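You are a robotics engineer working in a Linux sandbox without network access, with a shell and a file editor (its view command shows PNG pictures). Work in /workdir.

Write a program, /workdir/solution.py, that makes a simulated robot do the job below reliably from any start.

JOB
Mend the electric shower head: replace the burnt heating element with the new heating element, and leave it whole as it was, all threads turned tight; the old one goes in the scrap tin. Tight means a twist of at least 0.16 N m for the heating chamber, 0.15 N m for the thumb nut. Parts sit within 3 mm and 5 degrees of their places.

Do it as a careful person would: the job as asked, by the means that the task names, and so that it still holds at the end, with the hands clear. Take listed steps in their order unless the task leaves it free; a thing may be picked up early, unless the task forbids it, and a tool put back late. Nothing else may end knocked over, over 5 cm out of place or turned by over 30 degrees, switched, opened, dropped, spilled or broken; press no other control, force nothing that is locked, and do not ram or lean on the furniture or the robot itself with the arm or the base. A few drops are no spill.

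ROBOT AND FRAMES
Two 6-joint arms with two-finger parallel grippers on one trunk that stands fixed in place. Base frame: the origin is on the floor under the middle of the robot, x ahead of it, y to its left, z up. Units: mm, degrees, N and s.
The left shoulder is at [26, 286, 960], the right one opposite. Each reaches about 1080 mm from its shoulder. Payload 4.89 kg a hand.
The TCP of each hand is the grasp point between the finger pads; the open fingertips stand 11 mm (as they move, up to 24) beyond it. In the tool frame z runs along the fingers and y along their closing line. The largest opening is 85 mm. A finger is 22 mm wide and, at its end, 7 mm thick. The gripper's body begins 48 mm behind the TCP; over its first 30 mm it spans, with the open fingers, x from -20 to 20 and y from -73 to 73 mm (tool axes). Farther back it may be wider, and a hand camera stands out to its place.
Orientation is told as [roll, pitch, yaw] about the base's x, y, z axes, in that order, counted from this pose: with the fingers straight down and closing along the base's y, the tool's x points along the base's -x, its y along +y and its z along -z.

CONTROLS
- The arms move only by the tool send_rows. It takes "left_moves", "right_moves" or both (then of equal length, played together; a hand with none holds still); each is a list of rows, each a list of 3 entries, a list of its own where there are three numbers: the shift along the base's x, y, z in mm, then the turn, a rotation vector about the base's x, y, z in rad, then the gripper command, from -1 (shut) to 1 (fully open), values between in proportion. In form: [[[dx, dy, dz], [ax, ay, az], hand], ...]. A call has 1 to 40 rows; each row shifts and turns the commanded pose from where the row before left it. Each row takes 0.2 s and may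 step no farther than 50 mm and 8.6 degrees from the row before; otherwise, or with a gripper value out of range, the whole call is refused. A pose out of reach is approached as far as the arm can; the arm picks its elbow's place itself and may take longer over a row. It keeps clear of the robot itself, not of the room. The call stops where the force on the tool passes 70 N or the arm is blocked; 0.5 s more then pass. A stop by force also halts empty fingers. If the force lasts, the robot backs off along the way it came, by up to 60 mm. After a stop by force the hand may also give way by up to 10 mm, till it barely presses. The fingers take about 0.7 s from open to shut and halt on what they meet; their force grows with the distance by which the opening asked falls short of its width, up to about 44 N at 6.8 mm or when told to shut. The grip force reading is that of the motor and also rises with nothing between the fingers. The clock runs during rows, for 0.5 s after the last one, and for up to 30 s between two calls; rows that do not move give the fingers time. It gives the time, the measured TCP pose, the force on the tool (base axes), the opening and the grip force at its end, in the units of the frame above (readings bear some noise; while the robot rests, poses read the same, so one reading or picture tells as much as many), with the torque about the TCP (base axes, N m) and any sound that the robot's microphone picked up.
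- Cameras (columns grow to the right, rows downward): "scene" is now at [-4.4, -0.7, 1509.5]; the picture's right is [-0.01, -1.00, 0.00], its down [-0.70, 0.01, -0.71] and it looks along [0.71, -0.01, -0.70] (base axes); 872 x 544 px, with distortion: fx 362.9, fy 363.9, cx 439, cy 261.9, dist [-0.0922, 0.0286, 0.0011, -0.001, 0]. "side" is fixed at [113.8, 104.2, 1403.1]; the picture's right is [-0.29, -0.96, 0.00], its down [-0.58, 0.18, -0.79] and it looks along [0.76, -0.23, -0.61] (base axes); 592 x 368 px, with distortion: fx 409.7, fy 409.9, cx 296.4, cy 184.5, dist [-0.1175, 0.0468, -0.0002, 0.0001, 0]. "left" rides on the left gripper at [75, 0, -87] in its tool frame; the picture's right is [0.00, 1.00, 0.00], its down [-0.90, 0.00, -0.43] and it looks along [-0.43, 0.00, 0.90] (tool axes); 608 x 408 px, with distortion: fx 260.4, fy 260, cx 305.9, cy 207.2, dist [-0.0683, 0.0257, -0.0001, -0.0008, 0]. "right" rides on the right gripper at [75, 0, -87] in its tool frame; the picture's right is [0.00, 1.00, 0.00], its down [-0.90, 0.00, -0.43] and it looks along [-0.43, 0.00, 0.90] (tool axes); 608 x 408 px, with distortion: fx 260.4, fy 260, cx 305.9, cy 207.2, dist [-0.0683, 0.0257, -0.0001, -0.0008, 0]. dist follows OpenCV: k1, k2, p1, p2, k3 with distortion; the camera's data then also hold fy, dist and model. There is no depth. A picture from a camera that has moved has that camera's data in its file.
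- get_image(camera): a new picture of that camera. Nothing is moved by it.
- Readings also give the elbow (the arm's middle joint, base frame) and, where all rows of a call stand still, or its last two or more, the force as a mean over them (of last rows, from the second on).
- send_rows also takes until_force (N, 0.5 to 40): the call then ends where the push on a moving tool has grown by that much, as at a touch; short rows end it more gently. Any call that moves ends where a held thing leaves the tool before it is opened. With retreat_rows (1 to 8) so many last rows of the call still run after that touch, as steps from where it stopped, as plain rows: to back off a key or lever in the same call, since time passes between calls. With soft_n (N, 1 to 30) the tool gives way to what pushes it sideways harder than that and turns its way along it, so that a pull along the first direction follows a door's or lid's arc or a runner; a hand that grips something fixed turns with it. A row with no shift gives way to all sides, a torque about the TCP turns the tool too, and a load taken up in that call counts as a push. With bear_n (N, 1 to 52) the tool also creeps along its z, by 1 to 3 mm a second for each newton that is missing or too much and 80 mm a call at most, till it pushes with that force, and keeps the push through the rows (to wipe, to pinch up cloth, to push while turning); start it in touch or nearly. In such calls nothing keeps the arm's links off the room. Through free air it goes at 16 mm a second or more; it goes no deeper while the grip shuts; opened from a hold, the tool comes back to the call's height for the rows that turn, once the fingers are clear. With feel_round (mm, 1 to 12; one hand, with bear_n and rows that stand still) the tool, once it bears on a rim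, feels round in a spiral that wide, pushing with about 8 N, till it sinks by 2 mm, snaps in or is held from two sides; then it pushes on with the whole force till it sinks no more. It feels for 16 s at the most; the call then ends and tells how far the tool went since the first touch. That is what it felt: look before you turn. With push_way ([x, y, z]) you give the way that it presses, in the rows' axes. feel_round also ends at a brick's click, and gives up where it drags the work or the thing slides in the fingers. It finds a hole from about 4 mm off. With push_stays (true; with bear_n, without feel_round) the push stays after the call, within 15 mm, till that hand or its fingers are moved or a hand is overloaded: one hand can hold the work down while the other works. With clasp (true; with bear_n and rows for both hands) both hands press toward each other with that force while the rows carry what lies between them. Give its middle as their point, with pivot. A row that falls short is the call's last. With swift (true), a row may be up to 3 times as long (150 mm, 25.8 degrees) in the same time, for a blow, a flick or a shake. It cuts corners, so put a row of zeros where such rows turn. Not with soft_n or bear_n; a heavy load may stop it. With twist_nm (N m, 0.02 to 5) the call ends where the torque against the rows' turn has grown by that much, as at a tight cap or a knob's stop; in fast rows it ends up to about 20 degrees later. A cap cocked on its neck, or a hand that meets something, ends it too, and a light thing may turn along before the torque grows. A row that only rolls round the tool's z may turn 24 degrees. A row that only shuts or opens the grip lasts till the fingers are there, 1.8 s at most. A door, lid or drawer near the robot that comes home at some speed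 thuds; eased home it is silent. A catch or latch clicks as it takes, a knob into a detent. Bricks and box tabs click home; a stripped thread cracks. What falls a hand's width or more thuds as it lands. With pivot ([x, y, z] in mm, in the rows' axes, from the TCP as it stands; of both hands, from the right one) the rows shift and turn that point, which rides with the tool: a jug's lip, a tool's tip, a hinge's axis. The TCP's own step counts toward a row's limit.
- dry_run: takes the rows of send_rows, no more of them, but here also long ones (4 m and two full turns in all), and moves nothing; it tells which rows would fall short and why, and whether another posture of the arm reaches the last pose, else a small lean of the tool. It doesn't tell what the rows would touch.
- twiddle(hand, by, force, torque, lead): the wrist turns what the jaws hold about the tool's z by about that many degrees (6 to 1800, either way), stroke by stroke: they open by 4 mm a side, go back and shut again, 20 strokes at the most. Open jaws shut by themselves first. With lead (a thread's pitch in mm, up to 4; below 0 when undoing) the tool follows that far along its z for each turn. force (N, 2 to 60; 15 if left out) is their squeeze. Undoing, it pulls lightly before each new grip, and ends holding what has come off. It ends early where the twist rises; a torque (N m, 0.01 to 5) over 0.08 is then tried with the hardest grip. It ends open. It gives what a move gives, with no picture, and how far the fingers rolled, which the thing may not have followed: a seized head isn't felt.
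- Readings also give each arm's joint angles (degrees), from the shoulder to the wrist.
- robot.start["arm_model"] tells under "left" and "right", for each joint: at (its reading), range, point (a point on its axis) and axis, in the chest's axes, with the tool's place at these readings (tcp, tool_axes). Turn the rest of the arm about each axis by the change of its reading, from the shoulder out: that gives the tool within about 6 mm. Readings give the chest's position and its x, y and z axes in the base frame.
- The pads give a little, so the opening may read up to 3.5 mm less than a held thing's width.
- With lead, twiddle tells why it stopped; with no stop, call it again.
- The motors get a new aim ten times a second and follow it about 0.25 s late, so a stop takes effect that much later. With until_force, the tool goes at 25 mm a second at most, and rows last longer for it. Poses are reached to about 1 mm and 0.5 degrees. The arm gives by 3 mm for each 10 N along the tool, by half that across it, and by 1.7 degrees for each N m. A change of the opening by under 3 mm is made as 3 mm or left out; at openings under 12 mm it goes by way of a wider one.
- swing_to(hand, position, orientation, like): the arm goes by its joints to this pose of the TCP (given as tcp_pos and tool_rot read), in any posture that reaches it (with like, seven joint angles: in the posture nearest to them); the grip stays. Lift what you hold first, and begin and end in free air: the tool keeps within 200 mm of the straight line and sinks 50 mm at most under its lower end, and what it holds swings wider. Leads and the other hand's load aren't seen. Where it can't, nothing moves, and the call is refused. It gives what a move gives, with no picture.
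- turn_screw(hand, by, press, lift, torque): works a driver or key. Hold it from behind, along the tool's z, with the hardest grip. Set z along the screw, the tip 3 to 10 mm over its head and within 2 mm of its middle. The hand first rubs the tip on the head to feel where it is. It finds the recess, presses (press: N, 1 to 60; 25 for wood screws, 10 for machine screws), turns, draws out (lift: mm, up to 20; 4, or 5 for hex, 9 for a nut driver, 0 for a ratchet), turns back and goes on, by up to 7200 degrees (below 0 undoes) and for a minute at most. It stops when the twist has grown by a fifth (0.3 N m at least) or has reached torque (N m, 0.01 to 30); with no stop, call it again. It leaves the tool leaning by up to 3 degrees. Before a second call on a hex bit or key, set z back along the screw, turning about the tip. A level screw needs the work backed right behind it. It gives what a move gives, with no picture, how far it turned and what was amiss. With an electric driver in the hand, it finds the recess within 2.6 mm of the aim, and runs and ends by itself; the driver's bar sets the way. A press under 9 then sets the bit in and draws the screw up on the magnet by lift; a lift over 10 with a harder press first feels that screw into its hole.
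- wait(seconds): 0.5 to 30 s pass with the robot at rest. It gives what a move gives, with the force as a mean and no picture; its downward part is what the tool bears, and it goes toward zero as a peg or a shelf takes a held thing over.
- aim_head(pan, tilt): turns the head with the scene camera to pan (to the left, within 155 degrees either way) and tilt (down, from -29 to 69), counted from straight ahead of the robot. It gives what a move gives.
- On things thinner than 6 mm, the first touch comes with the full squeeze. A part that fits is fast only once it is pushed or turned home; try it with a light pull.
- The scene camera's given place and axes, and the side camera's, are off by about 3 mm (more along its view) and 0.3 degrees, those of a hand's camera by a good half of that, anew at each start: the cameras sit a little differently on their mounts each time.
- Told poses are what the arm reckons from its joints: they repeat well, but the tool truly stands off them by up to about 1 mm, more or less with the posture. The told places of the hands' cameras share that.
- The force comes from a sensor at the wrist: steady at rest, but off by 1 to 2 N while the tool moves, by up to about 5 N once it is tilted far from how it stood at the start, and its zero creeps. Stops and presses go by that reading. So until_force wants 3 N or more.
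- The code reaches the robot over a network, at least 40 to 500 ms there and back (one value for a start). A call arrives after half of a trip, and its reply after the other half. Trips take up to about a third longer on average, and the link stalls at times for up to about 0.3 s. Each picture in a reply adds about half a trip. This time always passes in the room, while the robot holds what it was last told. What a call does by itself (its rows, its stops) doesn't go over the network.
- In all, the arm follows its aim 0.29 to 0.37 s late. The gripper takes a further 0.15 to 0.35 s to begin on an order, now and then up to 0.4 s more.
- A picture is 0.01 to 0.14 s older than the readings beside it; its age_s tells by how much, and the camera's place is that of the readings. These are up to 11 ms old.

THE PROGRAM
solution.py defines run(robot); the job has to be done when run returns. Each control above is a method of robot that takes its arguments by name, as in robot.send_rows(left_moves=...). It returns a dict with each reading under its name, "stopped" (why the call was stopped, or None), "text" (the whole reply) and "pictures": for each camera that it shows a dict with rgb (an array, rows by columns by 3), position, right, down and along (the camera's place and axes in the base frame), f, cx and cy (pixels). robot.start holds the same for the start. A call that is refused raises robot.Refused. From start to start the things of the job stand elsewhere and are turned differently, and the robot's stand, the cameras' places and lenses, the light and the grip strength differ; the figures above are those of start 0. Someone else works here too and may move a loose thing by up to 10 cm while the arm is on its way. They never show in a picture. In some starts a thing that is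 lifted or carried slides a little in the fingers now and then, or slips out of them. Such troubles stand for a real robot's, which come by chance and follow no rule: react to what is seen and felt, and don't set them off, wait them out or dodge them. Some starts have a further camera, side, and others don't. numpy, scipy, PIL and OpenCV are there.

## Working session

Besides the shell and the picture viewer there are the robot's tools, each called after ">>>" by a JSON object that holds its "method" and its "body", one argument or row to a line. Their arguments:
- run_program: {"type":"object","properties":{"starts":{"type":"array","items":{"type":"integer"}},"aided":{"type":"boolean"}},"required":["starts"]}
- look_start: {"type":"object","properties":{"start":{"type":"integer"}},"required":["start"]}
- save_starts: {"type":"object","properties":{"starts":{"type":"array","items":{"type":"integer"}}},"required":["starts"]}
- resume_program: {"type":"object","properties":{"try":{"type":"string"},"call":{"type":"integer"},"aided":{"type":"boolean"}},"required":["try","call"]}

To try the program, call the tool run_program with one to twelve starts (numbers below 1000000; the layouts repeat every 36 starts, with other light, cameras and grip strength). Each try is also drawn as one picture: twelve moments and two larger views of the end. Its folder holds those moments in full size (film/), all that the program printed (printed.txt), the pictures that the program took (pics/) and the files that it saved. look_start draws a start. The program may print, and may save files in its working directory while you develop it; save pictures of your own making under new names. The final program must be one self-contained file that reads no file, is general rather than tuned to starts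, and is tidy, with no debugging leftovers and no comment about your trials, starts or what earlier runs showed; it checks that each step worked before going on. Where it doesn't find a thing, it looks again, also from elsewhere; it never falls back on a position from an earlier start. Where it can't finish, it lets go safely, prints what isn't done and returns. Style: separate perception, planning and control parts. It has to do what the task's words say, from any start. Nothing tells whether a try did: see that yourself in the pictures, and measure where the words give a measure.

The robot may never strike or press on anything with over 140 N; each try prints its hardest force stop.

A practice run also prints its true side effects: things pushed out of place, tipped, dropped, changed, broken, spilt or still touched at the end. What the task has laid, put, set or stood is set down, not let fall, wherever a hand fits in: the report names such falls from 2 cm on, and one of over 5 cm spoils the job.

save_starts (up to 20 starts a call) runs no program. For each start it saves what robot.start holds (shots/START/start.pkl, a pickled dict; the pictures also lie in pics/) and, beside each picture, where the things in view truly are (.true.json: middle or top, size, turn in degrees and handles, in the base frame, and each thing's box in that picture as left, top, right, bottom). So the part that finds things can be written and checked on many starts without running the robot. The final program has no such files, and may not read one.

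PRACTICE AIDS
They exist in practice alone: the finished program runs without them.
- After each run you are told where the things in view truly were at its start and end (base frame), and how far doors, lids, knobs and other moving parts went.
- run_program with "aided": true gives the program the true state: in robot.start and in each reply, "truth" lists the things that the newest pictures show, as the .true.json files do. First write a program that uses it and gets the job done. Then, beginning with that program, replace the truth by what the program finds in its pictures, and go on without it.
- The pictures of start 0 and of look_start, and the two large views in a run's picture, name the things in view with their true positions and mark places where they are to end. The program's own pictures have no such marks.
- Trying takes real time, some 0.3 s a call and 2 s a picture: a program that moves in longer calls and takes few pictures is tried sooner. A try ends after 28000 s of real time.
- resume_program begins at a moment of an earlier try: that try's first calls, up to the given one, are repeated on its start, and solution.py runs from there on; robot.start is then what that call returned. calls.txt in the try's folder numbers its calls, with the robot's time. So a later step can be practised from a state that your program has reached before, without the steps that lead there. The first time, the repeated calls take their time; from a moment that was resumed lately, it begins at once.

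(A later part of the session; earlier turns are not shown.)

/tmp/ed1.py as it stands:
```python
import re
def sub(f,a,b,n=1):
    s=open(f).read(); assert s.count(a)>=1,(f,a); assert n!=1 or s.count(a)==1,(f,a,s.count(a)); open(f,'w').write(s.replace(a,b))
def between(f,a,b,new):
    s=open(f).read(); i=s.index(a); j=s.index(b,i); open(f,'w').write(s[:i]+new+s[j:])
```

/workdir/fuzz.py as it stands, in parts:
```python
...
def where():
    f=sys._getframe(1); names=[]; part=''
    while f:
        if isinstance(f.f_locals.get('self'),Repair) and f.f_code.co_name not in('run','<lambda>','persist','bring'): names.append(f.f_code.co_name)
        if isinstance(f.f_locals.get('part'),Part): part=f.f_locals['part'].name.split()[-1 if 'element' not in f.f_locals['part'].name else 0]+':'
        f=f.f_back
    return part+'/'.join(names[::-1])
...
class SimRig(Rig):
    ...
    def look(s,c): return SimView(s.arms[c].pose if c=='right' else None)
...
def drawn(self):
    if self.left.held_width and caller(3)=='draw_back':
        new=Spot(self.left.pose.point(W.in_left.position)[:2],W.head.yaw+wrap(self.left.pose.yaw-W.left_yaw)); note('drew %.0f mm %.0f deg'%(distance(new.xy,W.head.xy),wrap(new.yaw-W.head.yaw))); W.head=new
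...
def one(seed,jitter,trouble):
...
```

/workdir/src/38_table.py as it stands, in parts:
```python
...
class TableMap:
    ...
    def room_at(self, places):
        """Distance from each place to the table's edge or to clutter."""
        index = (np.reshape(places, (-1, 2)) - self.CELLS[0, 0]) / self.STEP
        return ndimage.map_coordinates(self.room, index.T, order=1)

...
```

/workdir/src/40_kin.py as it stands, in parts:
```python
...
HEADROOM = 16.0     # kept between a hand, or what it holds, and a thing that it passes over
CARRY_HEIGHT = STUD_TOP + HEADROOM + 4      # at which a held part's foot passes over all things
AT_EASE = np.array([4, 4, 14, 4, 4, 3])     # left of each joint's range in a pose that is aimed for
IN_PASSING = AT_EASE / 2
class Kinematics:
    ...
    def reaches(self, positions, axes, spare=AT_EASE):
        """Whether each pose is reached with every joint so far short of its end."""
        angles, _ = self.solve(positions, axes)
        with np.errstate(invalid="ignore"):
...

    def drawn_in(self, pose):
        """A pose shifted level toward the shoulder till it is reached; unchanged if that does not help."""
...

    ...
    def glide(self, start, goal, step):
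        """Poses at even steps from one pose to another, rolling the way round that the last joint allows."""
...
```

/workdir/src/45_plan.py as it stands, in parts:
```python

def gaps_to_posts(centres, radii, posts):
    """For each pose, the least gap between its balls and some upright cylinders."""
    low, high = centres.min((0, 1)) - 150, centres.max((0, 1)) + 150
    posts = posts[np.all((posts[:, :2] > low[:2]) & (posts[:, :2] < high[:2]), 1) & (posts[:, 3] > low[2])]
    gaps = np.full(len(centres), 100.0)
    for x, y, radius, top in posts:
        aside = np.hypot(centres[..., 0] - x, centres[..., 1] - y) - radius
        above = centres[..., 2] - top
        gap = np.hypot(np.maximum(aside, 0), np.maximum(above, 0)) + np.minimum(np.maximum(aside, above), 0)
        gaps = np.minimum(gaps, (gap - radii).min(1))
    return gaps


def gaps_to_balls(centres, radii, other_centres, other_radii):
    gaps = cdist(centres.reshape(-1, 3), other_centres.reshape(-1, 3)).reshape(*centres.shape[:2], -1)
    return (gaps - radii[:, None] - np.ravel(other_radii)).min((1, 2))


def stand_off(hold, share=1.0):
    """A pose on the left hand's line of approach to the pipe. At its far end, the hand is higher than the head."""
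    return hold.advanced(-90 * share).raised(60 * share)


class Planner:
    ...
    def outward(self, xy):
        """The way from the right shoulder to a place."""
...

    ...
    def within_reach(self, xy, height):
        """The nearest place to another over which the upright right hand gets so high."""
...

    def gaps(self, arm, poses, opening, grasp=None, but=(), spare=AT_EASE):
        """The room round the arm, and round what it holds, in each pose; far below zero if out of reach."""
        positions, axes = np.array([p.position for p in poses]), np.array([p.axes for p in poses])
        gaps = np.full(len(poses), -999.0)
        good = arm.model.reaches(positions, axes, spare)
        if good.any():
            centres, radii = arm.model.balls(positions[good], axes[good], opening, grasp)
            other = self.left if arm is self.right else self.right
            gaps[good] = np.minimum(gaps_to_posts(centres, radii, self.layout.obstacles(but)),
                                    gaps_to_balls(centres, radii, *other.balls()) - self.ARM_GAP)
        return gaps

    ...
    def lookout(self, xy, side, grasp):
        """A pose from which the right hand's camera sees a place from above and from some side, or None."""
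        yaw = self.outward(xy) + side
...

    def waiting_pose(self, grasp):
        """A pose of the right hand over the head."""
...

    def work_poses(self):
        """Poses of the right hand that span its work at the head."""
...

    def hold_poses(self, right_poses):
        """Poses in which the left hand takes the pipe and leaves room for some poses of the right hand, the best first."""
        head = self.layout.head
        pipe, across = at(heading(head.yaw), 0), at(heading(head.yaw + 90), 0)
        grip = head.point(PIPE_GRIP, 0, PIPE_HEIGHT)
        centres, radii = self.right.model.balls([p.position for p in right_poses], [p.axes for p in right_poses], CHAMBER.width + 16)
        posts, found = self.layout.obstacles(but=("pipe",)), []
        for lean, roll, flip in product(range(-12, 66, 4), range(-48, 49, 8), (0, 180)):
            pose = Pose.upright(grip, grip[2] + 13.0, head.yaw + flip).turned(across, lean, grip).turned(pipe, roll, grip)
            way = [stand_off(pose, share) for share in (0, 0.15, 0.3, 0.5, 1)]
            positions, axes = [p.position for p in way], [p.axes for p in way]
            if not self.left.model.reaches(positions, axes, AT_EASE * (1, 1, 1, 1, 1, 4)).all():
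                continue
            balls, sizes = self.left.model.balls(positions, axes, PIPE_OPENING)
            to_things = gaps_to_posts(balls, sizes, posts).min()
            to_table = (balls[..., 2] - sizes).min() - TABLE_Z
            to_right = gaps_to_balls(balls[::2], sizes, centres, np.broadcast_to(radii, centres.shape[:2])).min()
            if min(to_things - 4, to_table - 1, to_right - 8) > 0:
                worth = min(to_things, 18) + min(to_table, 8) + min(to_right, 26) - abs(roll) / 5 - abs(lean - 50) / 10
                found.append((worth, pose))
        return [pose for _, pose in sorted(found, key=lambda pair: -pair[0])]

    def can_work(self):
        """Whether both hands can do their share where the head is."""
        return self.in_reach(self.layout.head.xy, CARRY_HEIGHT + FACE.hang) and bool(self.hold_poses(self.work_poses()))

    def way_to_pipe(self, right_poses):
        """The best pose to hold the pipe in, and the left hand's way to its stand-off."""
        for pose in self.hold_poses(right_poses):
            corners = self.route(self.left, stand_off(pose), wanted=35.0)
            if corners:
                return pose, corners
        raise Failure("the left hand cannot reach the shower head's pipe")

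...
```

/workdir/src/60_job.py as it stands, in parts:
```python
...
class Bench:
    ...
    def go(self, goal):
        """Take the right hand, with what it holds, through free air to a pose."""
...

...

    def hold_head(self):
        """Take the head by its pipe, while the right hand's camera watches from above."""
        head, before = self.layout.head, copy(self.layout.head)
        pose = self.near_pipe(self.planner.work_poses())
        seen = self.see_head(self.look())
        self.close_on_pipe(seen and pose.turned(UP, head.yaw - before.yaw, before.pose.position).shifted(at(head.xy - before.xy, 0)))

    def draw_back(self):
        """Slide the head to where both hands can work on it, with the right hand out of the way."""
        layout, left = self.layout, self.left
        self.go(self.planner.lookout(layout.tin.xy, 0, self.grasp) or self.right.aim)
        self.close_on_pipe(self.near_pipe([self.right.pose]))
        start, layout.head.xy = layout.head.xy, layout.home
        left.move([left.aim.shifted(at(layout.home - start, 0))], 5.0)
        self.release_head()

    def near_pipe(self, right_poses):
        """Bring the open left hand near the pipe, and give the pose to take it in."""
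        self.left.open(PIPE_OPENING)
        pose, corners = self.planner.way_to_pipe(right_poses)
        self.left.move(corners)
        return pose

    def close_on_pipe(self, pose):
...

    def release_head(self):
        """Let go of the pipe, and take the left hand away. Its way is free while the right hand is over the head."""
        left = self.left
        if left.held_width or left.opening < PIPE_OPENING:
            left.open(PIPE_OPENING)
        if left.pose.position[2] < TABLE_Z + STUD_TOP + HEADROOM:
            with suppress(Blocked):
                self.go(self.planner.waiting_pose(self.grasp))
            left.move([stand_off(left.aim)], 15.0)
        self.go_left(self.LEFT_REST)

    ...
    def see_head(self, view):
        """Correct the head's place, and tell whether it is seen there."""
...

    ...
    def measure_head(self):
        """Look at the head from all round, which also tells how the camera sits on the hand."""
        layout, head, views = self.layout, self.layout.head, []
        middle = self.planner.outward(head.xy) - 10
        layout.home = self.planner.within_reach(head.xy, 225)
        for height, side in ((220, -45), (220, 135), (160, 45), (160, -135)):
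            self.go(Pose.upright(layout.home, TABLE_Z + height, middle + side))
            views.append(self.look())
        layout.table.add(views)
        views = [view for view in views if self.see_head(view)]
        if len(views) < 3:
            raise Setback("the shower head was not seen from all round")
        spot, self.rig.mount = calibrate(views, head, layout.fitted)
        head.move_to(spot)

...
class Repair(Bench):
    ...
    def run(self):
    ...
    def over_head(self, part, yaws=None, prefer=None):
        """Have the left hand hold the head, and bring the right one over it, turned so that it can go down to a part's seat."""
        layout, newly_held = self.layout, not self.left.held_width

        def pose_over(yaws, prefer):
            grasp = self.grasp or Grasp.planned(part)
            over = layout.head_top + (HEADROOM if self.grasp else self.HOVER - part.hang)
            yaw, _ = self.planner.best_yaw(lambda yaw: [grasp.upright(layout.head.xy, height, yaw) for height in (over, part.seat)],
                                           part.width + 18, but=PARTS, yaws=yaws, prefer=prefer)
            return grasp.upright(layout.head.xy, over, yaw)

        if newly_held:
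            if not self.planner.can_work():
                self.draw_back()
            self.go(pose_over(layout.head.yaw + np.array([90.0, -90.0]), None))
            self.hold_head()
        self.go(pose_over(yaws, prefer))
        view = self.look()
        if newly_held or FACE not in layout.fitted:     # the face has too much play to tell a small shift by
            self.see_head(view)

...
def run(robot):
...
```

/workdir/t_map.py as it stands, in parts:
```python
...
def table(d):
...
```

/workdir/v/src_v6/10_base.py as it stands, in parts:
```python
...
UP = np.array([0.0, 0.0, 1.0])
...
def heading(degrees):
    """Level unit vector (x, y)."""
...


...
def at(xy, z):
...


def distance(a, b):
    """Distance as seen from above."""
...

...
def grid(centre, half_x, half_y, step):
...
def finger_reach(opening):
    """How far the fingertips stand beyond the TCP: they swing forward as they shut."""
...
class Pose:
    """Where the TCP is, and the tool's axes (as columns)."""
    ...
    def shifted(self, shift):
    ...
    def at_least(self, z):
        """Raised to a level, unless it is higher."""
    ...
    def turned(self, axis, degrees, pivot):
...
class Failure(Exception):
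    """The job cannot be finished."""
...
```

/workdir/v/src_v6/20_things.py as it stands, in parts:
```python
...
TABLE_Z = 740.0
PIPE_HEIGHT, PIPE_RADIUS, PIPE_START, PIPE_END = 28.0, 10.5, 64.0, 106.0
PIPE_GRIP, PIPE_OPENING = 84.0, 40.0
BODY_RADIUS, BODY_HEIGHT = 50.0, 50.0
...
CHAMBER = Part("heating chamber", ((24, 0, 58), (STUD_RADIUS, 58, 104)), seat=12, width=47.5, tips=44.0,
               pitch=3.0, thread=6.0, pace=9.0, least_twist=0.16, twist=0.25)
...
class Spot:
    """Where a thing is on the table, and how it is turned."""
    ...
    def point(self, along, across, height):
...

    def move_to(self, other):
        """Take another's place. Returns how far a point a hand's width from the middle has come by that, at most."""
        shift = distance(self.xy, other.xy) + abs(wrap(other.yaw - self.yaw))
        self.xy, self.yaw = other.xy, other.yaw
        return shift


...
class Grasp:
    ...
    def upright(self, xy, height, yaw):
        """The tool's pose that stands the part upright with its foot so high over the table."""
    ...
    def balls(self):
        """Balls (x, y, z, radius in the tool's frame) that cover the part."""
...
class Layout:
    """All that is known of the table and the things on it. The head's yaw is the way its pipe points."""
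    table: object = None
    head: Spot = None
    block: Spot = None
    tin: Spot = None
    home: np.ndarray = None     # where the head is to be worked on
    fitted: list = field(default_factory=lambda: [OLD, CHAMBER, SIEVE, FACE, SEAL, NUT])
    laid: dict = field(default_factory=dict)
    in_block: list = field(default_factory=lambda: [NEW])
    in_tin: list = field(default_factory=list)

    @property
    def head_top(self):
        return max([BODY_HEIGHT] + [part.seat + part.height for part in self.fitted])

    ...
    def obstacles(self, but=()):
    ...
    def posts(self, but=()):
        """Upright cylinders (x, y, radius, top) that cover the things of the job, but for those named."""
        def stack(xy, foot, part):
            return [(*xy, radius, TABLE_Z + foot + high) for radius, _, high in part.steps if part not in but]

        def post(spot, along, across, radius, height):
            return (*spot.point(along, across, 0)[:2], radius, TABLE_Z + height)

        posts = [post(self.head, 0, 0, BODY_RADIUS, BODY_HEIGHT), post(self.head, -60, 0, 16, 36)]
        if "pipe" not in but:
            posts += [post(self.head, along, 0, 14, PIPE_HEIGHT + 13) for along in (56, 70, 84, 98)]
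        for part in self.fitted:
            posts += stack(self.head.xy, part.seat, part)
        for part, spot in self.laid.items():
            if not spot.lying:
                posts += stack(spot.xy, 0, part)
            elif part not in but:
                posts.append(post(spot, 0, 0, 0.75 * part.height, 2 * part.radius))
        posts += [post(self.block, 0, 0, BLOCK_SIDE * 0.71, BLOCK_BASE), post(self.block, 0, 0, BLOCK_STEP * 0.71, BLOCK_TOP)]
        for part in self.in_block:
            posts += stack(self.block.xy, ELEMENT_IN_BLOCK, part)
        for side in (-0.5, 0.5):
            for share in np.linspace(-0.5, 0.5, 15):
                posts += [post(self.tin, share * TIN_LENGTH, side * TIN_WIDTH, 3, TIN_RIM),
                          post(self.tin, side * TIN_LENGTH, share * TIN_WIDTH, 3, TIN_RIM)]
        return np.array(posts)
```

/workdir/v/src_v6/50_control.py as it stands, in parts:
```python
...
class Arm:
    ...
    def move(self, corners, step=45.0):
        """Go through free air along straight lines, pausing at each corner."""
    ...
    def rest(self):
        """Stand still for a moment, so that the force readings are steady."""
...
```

```bash
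cd /workdir; cat > /tmp/e6.py <<'E'
import sys; sys.path.insert(0,'/tmp')
from ed1 import *
H='/workdir/src/20_things.py'; P='/workdir/src/45_plan.py'; J='/workdir/src/60_job.py'
sub(H,'''    def move_to(self, other):''','''    def carries(self, pose, other):
        """What becomes of a pose that goes along with the thing to another spot."""
        return pose.turned(UP, other.yaw - self.yaw, self.pose.position).shifted(at(other.xy - self.xy, 0))

    def move_to(self, other):''')
sub(H,"    home: np.ndarray = None     # where the head is to be worked on\n","")
between(H,'''        posts = [post(self.head, 0, 0, BODY_RADIUS''','''        for part, spot in self.laid.items():''','''        posts = []
        if "head" not in but:
            posts += [post(self.head, 0, 0, BODY_RADIUS, BODY_HEIGHT), post(self.head, -60, 0, 16, 36)]
            posts += [post(self.head, along, 0, 14, PIPE_HEIGHT + 13) for along in (56, 70, 84, 98) if "pipe" not in but]
            for part in self.fitted:
                posts += stack(self.head.xy, part.seat, part)
''')
sub(P,'''    def way_to_pipe(self''','''    def work_spot(self, hold):
        """The nearest spot at which both hands can work on the head, and to which the left one can slide it from a hold."""
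        layout, there = self.layout, copy(self)
        others, changes = layout.obstacles(but=("head",)), product(grid((0, 0), 90, 90, 15).reshape(-1, 2), (0, -12, 12, -24, 24))
        for shift, turn_by in sorted(changes, key=lambda change: np.linalg.norm(change[0]) + 1.5 * abs(change[1])):
            spot = Spot(layout.head.xy + shift, layout.head.yaw + turn_by)
            there.layout, end = replace(layout, head=spot), layout.head.carries(hold, spot)
            outline = spot.pose.point([(0, 0, 0), (-60, 0, 0), (PIPE_GRIP, 0, 0)])
            if (gaps_to_posts(outline[None], np.array([BODY_RADIUS, 16, 24]), others)[0] > 8 and layout.table.room_at(spot.xy)[0] > 60
                    and there.gaps(self.left, [stand_off(end, share) for share in (0, 0.3, 1)], PIPE_OPENING, but=("pipe",)).min() > 3
                    and there.can_work()):
                return spot
        raise Failure("there is no place at which both hands reach the shower head")

    def can_leave(self, rest):
        """Whether the right arm is out of the left one's way from the pipe to its rest."""
        left, away = self.left, stand_off(self.left.aim)
        way = left.model.glide(left.aim, away, 20.0) + left.model.glide(away, rest, 40.0)
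        centres, radii = left.model.balls([pose.position for pose in way], [pose.axes for pose in way], PIPE_OPENING)
        return np.nanmin(gaps_to_balls(centres, radii, *self.right.balls())) > 20

    def way_to_pipe(self''')
between(J,"    def hold_head(self):","    def near_pipe",'''    def hold_head(self):
        """Take the head by its pipe, while the right hand's camera watches from above."""
        before, pose = copy(self.layout.head), self.near_pipe(self.planner.work_poses())
        self.close_on_pipe(self.see_head(self.look()) and before.carries(pose, self.layout.head))

    def shift_head(self):
        """Slide the head to where both hands can work on it, with the right hand out of the way."""
        head, left = self.layout.head, self.left
        self.go(self.planner.lookout(self.layout.tin.xy, 0, self.grasp) or self.right.aim)
        pose = self.near_pipe([self.right.pose])
        spot = self.planner.work_spot(pose)
        self.close_on_pipe(pose)
        left.move([head.carries(left.aim, spot)], 4.0)
        head.move_to(spot)
        self.release_head()

''')
sub(J,"self.draw_back()","self.shift_head()")
sub(J,'''            with suppress(Blocked):
                self.go(self.planner.waiting_pose(self.grasp))
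''','''            if not self.planner.can_leave(self.LEFT_REST):
                with suppress(Blocked):
                    self.go(self.planner.waiting_pose(self.grasp))
''')
sub(J,'''        middle = self.planner.outward(head.xy) - 10
        layout.home = self.planner.within_reach(head.xy, 225)
''','''        over, middle = self.planner.within_reach(head.xy, 225), self.planner.outward(head.xy) - 10
''')
sub(J,"Pose.upright(layout.home, TABLE_Z","Pose.upright(over, TABLE_Z")
E
python3 /tmp/e6.py; sed -i "s/'draw_back'/'shift_head'/" fuzz.py; cat > fz.sh <<'E'
#!/bin/bash
# fz.sh from to jitter trouble [name]
cd /workdir; export OMP_NUM_THREADS=1 OPENBLAS_NUM_THREADS=1; m=$(( ($1+$2)/2 )); n=${5:-f}
python3 fuzz.py $1 $m $3 $4 > /tmp/${n}a.txt 2>&1 & python3 fuzz.py $m $2 $3 $4 > /tmp/${n}b.txt 2>&1; wait
cat /tmp/${n}a.txt /tmp/${n}b.txt > /tmp/$n.txt; cut -c1-4 /tmp/$n.txt | sort | uniq -c | tr '\n' ' '; echo; grep -v '^ok' /tmp/$n.txt | sed -E 's/Not done[^@]*//; s/Setback: //g; s/the (right|left) hand/\1/g; s#/g/#/#g; s#/g\b##g' | cut -c1-${W:-300}
E
chmod +x fz.sh; python3 fuzz.py 1 3 0 0; ./fz.sh 0 72 0 1
```

```text
ok   1 L1 10s 1081 
warn 2 L2 23s 1130 drew 15 mm 0 deg
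Still running in the background as job /tmp/bash_jobs.1000/0e4efa751781 (pid 10692).
```

```bash
cd /workdir; ps aux | grep fuzz | grep -v grep | head; cat /tmp/bash_jobs.1000/0e4efa751781/stdout | tail -30; wc -l /tmp/fa.txt /tmp/fb.txt
```

```text
ok   1 L1 10s 1081 
warn 2 L2 23s 1130 drew 15 mm 0 deg
      1 FAIL      69 ok         2 warn 
warn 0 L0 24s 1298 moved head [816. -71.]>[891. -96.] | drew 16 mm 0 deg
warn 50 L2 25s 1199 moved head [ 828. -134.]>[ 866. -184.] | drew 14 mm 0 deg
FAIL 64 L16 4s 183 moved head [ 606. -518.]>[ 664. -567.] | Stopped: left cannot reach the shower head's pipe. @nut:take_off/over_head/shift_head/go
  36 /tmp/fa.txt
  36 /tmp/fb.txt
  72 total
```

```bash
cd /workdir; cat > /tmp/e7.py <<'E'
import sys; sys.path.insert(0,'/tmp')
from ed1 import *
P='/workdir/src/45_plan.py'; K='/workdir/src/40_kin.py'
between(P,"    def route(self","    def best_yaw",'''    def ways(self, arm, goal, grasp):
        """Ways to a pose, as their corners, the lowest first. A long way leads over all that can be shifted."""
        start = arm.pose
        if distance(start.position, goal.position) < 25:
            yield [goal]
        over_all = TABLE_Z + self.layout.tallest + HEADROOM + (grasp.foot[2] if grasp else finger_reach(0))
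        for z in np.arange(over_all, TABLE_Z + 380, 20.0):
            up, over = start.at_least(z), goal.at_least(z)
            for between in ([], [Pose(up.position, goal.axes)], [Pose(over.position, start.axes)]):
                yield [arm.model.drawn_in(corner) for corner in (up, *between, over)] + [goal]

    def route(self, arm, goal, grasp=None, wanted=14.0):
        """Corners of a way through free air to a pose, or None."""
        start = arm.pose
        at_start, at_goal = self.gaps(arm, [start, goal], arm.opening, grasp, spare=IN_PASSING)
        for least in (wanted, wanted / 3) if at_goal > 0 else ():
            for corners in self.ways(arm, goal, grasp):
                poses = [pose for a, b in zip([start] + corners, corners) for pose in arm.model.glide(a, b, 12.0)]
                from_ends = cdist([pose.position for pose in poses], [start.position, goal.position])
                needed = np.minimum((0.1 * from_ends + (max(at_start, -30), at_goal)).min(1) - 1, least)
                if np.all(self.gaps(arm, poses, arm.opening, grasp, spare=IN_PASSING) >= needed):
                    return corners
        return None

''')
E
python3 /tmp/e7.py; cat > /tmp/prof.py <<'E'
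import cProfile,pstats,sys; sys.path.insert(0,'/workdir')
import fuzz
cProfile.run('fuzz.one(5,0,0)','/tmp/p.out'); pstats.Stats('/tmp/p.out').sort_stats('cumtime').print_stats(22)
E
OMP_NUM_THREADS=1 python3 /tmp/prof.py | cut -c1-130 | tail -28
```

```text
   Ordered by: cumulative time
   List reduced from 534 to 22 due to restriction <22>

   ncalls  tottime  percall  cumtime  percall filename:lineno(function)
        1    0.000    0.000   16.062   16.062 {built-in method builtins.exec}
        1    0.000    0.000   16.062   16.062 <string>:1(<module>)
        1    0.002    0.002   16.062   16.062 /workdir/fuzz.py:139(one)
        1    0.000    0.000   16.049   16.049 <string>:1675(run)
       13    0.000    0.000   15.998    1.231 <string>:1689(persist)
       12    0.000    0.000   15.766    1.314 <string>:1727(bring)
       12    0.000    0.000   13.061    1.088 <string>:1845(over_head)
        4    0.053    0.013   12.579    3.145 <string>:1179(hold_poses)
    56/37    0.000    0.000   12.127    0.328 /workdir/fuzz.py:94(g)
     2287    6.872    0.003    7.647    0.003 <string>:1052(gaps_to_posts)
        6    0.000    0.000    7.072    1.179 <string>:1866(take_off)
        2    0.000    0.000    6.341    3.170 <string>:1201(can_work)
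        2    0.000    0.000    6.330    3.165 <string>:1501(hold_head)
        2    0.000    0.000    6.316    3.158 <string>:1517(near_pipe)
        2    0.000    0.000    6.302    3.151 <string>:1226(way_to_pipe)
        1    0.000    0.000    5.904    5.904 <string>:1925(plug_in)
     2244    1.689    0.001    4.639    0.002 <string>:1065(gaps_to_balls)
     2295    2.793    0.001    2.793    0.001 {built-in method scipy.spatial._distance_pybind.cdist_euclidean}
      578    0.010    0.000    2.352    0.004 <string>:1095(gaps)
        7    0.000    0.000    1.609    0.230 <string>:1601(hover)
     6262    0.398    0.000    1.458    0.000 <string>:970(solve)
```

```bash
cd /workdir; cat > /tmp/e8.py <<'E'
import sys; sys.path.insert(0,'/tmp')
from ed1 import *
P='/workdir/src/45_plan.py'
between(P,"def gaps_to_posts","def gaps_to_balls",'''def gaps_to_posts(centres, radii, posts):
    """For each pose, the least gap between its balls and some upright cylinders; 100 if it is wider."""
    gaps = np.full(len(centres), 100.0)
    for ball, radius in zip(centres.swapaxes(0, 1), radii):
        near = posts[posts[:, 3] > ball[:, 2].min() - radius - 100]
        aside, above = cdist(ball[:, :2], near[:, :2]) - near[:, 2], ball[:, 2:] - near[:, 3]
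        gap = np.where((aside > 0) & (above > 0), np.sqrt(aside ** 2 + above ** 2), np.maximum(aside, above))
        gaps = np.minimum(gaps, gap.min(1, initial=np.inf) - radius)
    return gaps


''')
between(P,"    def hold_poses","    def can_work",'''    def hold_poses(self, right_poses):
        """Poses in which the left hand takes the pipe and leaves room for some poses of the right hand, the best first."""
        head, model = self.layout.head, self.left.model
        pipe, across, grip = at(heading(head.yaw), 0), at(heading(head.yaw + 90), 0), head.point(PIPE_GRIP, 0, PIPE_HEIGHT)
        options = list(product(range(-12, 66, 4), range(-48, 49, 8), (0, 180)))
        poses = [Pose.upright(grip, grip[2] + 13.0, head.yaw + flip).turned(across, lean, grip).turned(pipe, roll, grip)
                 for lean, roll, flip in options]
        ways = [stand_off(pose, share) for share in (0, 0.15, 0.3, 0.5, 1) for pose in poses]
        good = np.flatnonzero(model.reaches(*unpacked(ways), AT_EASE * (1, 1, 1, 1, 1, 4)).reshape(5, -1).all(0))
        balls, radii = model.balls(*unpacked(ways), PIPE_OPENING)
        balls, posts = balls.reshape(5, len(poses), -1, 3)[:, good], self.layout.obstacles(but=("pipe",))
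        right_balls, right_radii = self.right.model.balls(*unpacked(right_poses), CHAMBER.width + 16)
        to_things = np.min([gaps_to_posts(stage, radii, posts) for stage in balls], 0)
        to_table = (balls[..., 2] - radii).min((0, 2)) - TABLE_Z
        found = []
        for index in np.flatnonzero((to_things > 4) & (to_table > 1)):
            to_right = gaps_to_balls(balls[::2, index], radii, right_balls, np.tile(right_radii, len(right_poses))).min()
            lean, roll, _ = options[good[index]]
            if to_right > 8:
                room = min(to_things[index], 18) + min(to_table[index], 8) + min(to_right, 26)
                found.append((room - abs(roll) / 5 - abs(lean - 50) / 10, poses[good[index]]))
        return [pose for _, pose in sorted(found, key=lambda pair: -pair[0])]

''')
sub(P,"ball[:, 2].min() - radius","ball[:, 2].min(initial=np.inf) - radius")
sub(P,'''def stand_off(''','''def unpacked(poses):
    return np.array([pose.position for pose in poses]), np.array([pose.axes for pose in poses])


def stand_off(''')
sub(P,"positions, axes = np.array([p.position for p in poses]), np.array([p.axes for p in poses])","positions, axes = unpacked(poses)")
sub(P,"left.model.balls([pose.position for pose in way], [pose.axes for pose in way], PIPE_OPENING)","left.model.balls(*unpacked(way), PIPE_OPENING)")
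sub(P,"(gaps - radii[:, None] - np.ravel(other_radii))","(gaps - radii[:, None] - other_radii)")
E
python3 /tmp/e8.py; OMP_NUM_THREADS=1 python3 /tmp/prof.py | cut -c1-130 | grep -E 'ok|warn|FAIL|hold_poses|gaps|one'; ./fz.sh 100 220 25 0
```

```text
ok   5 L5 14s 1107 
        1    0.003    0.003   13.696   13.696 /workdir/fuzz.py:139(one)
        4    0.037    0.009    7.347    1.837 <string>:1181(hold_poses)
      603    4.720    0.008    7.226    0.012 <string>:1052(gaps_to_posts)
      578    0.014    0.000    4.630    0.008 <string>:1097(gaps)
     1618    1.374    0.001    3.639    0.002 <string>:1063(gaps_to_balls)
Still running in the background as job /tmp/bash_jobs.1000/3a863e7b2fbf (pid 10876).
```

```bash
cd /workdir; cat > /tmp/e9.py <<'E'
import sys; sys.path.insert(0,'/tmp')
from ed1 import *
P='/workdir/src/45_plan.py'
between(P,"def gaps_to_posts","def gaps_to_balls",'''def gaps_to_posts(centres, radii, posts):
    """For each pose, the least gap between its balls and some upright cylinders, or AMPLE if it is wider."""
    gaps, spans = np.full(len(centres), AMPLE), radii[:, None] + AMPLE
    lows, highs = centres.min(0, initial=np.inf) - spans, centres.max(0, initial=-np.inf) + spans
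    for ball, radius, low, high in zip(centres.swapaxes(0, 1), radii, lows, highs):
        near = posts[np.all((posts[:, :2] + posts[:, 2:3] > low[:2]) & (posts[:, :2] - posts[:, 2:3] < high[:2]), 1) & (posts[:, 3] > low[2])]
        if len(near):
            aside, above = cdist(ball[:, :2], near[:, :2]) - near[:, 2], ball[:, 2:] - near[:, 3]
            gap = np.where((aside > 0) & (above > 0), np.sqrt(aside ** 2 + above ** 2), np.maximum(aside, above))
            gaps = np.minimum(gaps, gap.min(1) - radius)
    return gaps


''')
sub('/workdir/src/40_kin.py',"CARRY_HEIGHT =","AMPLE = 50.0        # a gap so wide that a wider one is no better\nCARRY_HEIGHT =")
E
python3 /tmp/e9.py
```

```text
(no output)
```

```bash
cd /workdir; cat /tmp/bash_jobs.1000/3a863e7b2fbf/stdout | tail -40; wc -l src/*.py; cat mk.sh fz.sh sm.sh
```

```text
ok   5 L5 14s 1107 
        1    0.003    0.003   13.696   13.696 /workdir/fuzz.py:139(one)
        4    0.037    0.009    7.347    1.837 <string>:1181(hold_poses)
      603    4.720    0.008    7.226    0.012 <string>:1052(gaps_to_posts)
      578    0.014    0.000    4.630    0.008 <string>:1097(gaps)
     1618    1.374    0.001    3.639    0.002 <string>:1063(gaps_to_balls)
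    115 ok         5 warn 
warn 146 L2 17s 1177 drew 0 mm 12 deg
warn 183 L25 11s 1195 drew 15 mm 0 deg
warn 188 L30 20s 1177 right has no free way. @face:pick_up | STOP right meets other arm @get_clear/rise | right was stopped on its way. @get_clear/rise
warn 194 L2 22s 1250 drew 1 mm 24 deg
warn 217 L20 18s 1319 drew 15 mm 0 deg
  133 src/10_base.py
  220 src/20_things.py
  174 src/30_see.py
  136 src/33_shape.py
  200 src/35_find.py
   75 src/38_table.py
  112 src/40_kin.py
  224 src/45_plan.py
  191 src/50_control.py
  543 src/60_job.py
 2008 total
#!/bin/bash
# mk.sh [dev files...]
cd /workdir; cat src/*.py > solution.py; for f in "$@"; do cat dev/$f.py >> solution.py; done; python3 -m py_compile solution.py && wc -l solution.py
#!/bin/bash
# fz.sh from to jitter trouble [name]
cd /workdir; export OMP_NUM_THREADS=1 OPENBLAS_NUM_THREADS=1; m=$(( ($1+$2)/2 )); n=${5:-f}
python3 fuzz.py $1 $m $3 $4 > /tmp/${n}a.txt 2>&1 & python3 fuzz.py $m $2 $3 $4 > /tmp/${n}b.txt 2>&1; wait
cat /tmp/${n}a.txt /tmp/${n}b.txt > /tmp/$n.txt; cut -c1-4 /tmp/$n.txt | sort | uniq -c | tr '\n' ' '; echo; grep -v '^ok' /tmp/$n.txt | sed -E 's/Not done[^@]*//; s/Setback: //g; s/the (right|left) hand/\1/g; s#/g/#/#g; s#/g\b##g' | cut -c1-${W:-300}
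#!/bin/bash
# sm.sh RUN: one summary per try
cd /workdir; for r in runs/$1_start*; do echo "== ${r#runs/} $(tail -1 $r/calls.txt|cut -d' ' -f1,2) seated: $(grep '= find_seated' $r/log.txt | awk '{print $3}' | tr '\n' ' ')tin: $(grep '= lies_in' $r/log.txt | awk '{print substr($3,1,1)}' | tr -d '\n') None: $(grep -o '= find_[a-z]* None' $r/log.txt | cut -c8-11 | tr '\n' ',') wind $(grep -c wind_in $r/log.txt) pecks $(grep 'lower_into_place R' $r/log.txt | grep -c 'unti=4') $(grep 'tighten R' $r/log.txt | awk '{for(i=1;i<=NF;i++) if($i ~ /^T-?[0-9]/) t=$i; split($3,a,":"); last[a[1]]=t; n[a[1]]++} END{for(k in last) printf "%s %s n%d; ",k,last[k],n[k]}') $(grep -o 'HEARD.*' $r/log.txt | cut -c7-30 | tr -d ' '| tr '\n' ',') $(grep -c SAY $r/log.txt)say $(grep -c STOP $r/log.txt)stop"; done
```

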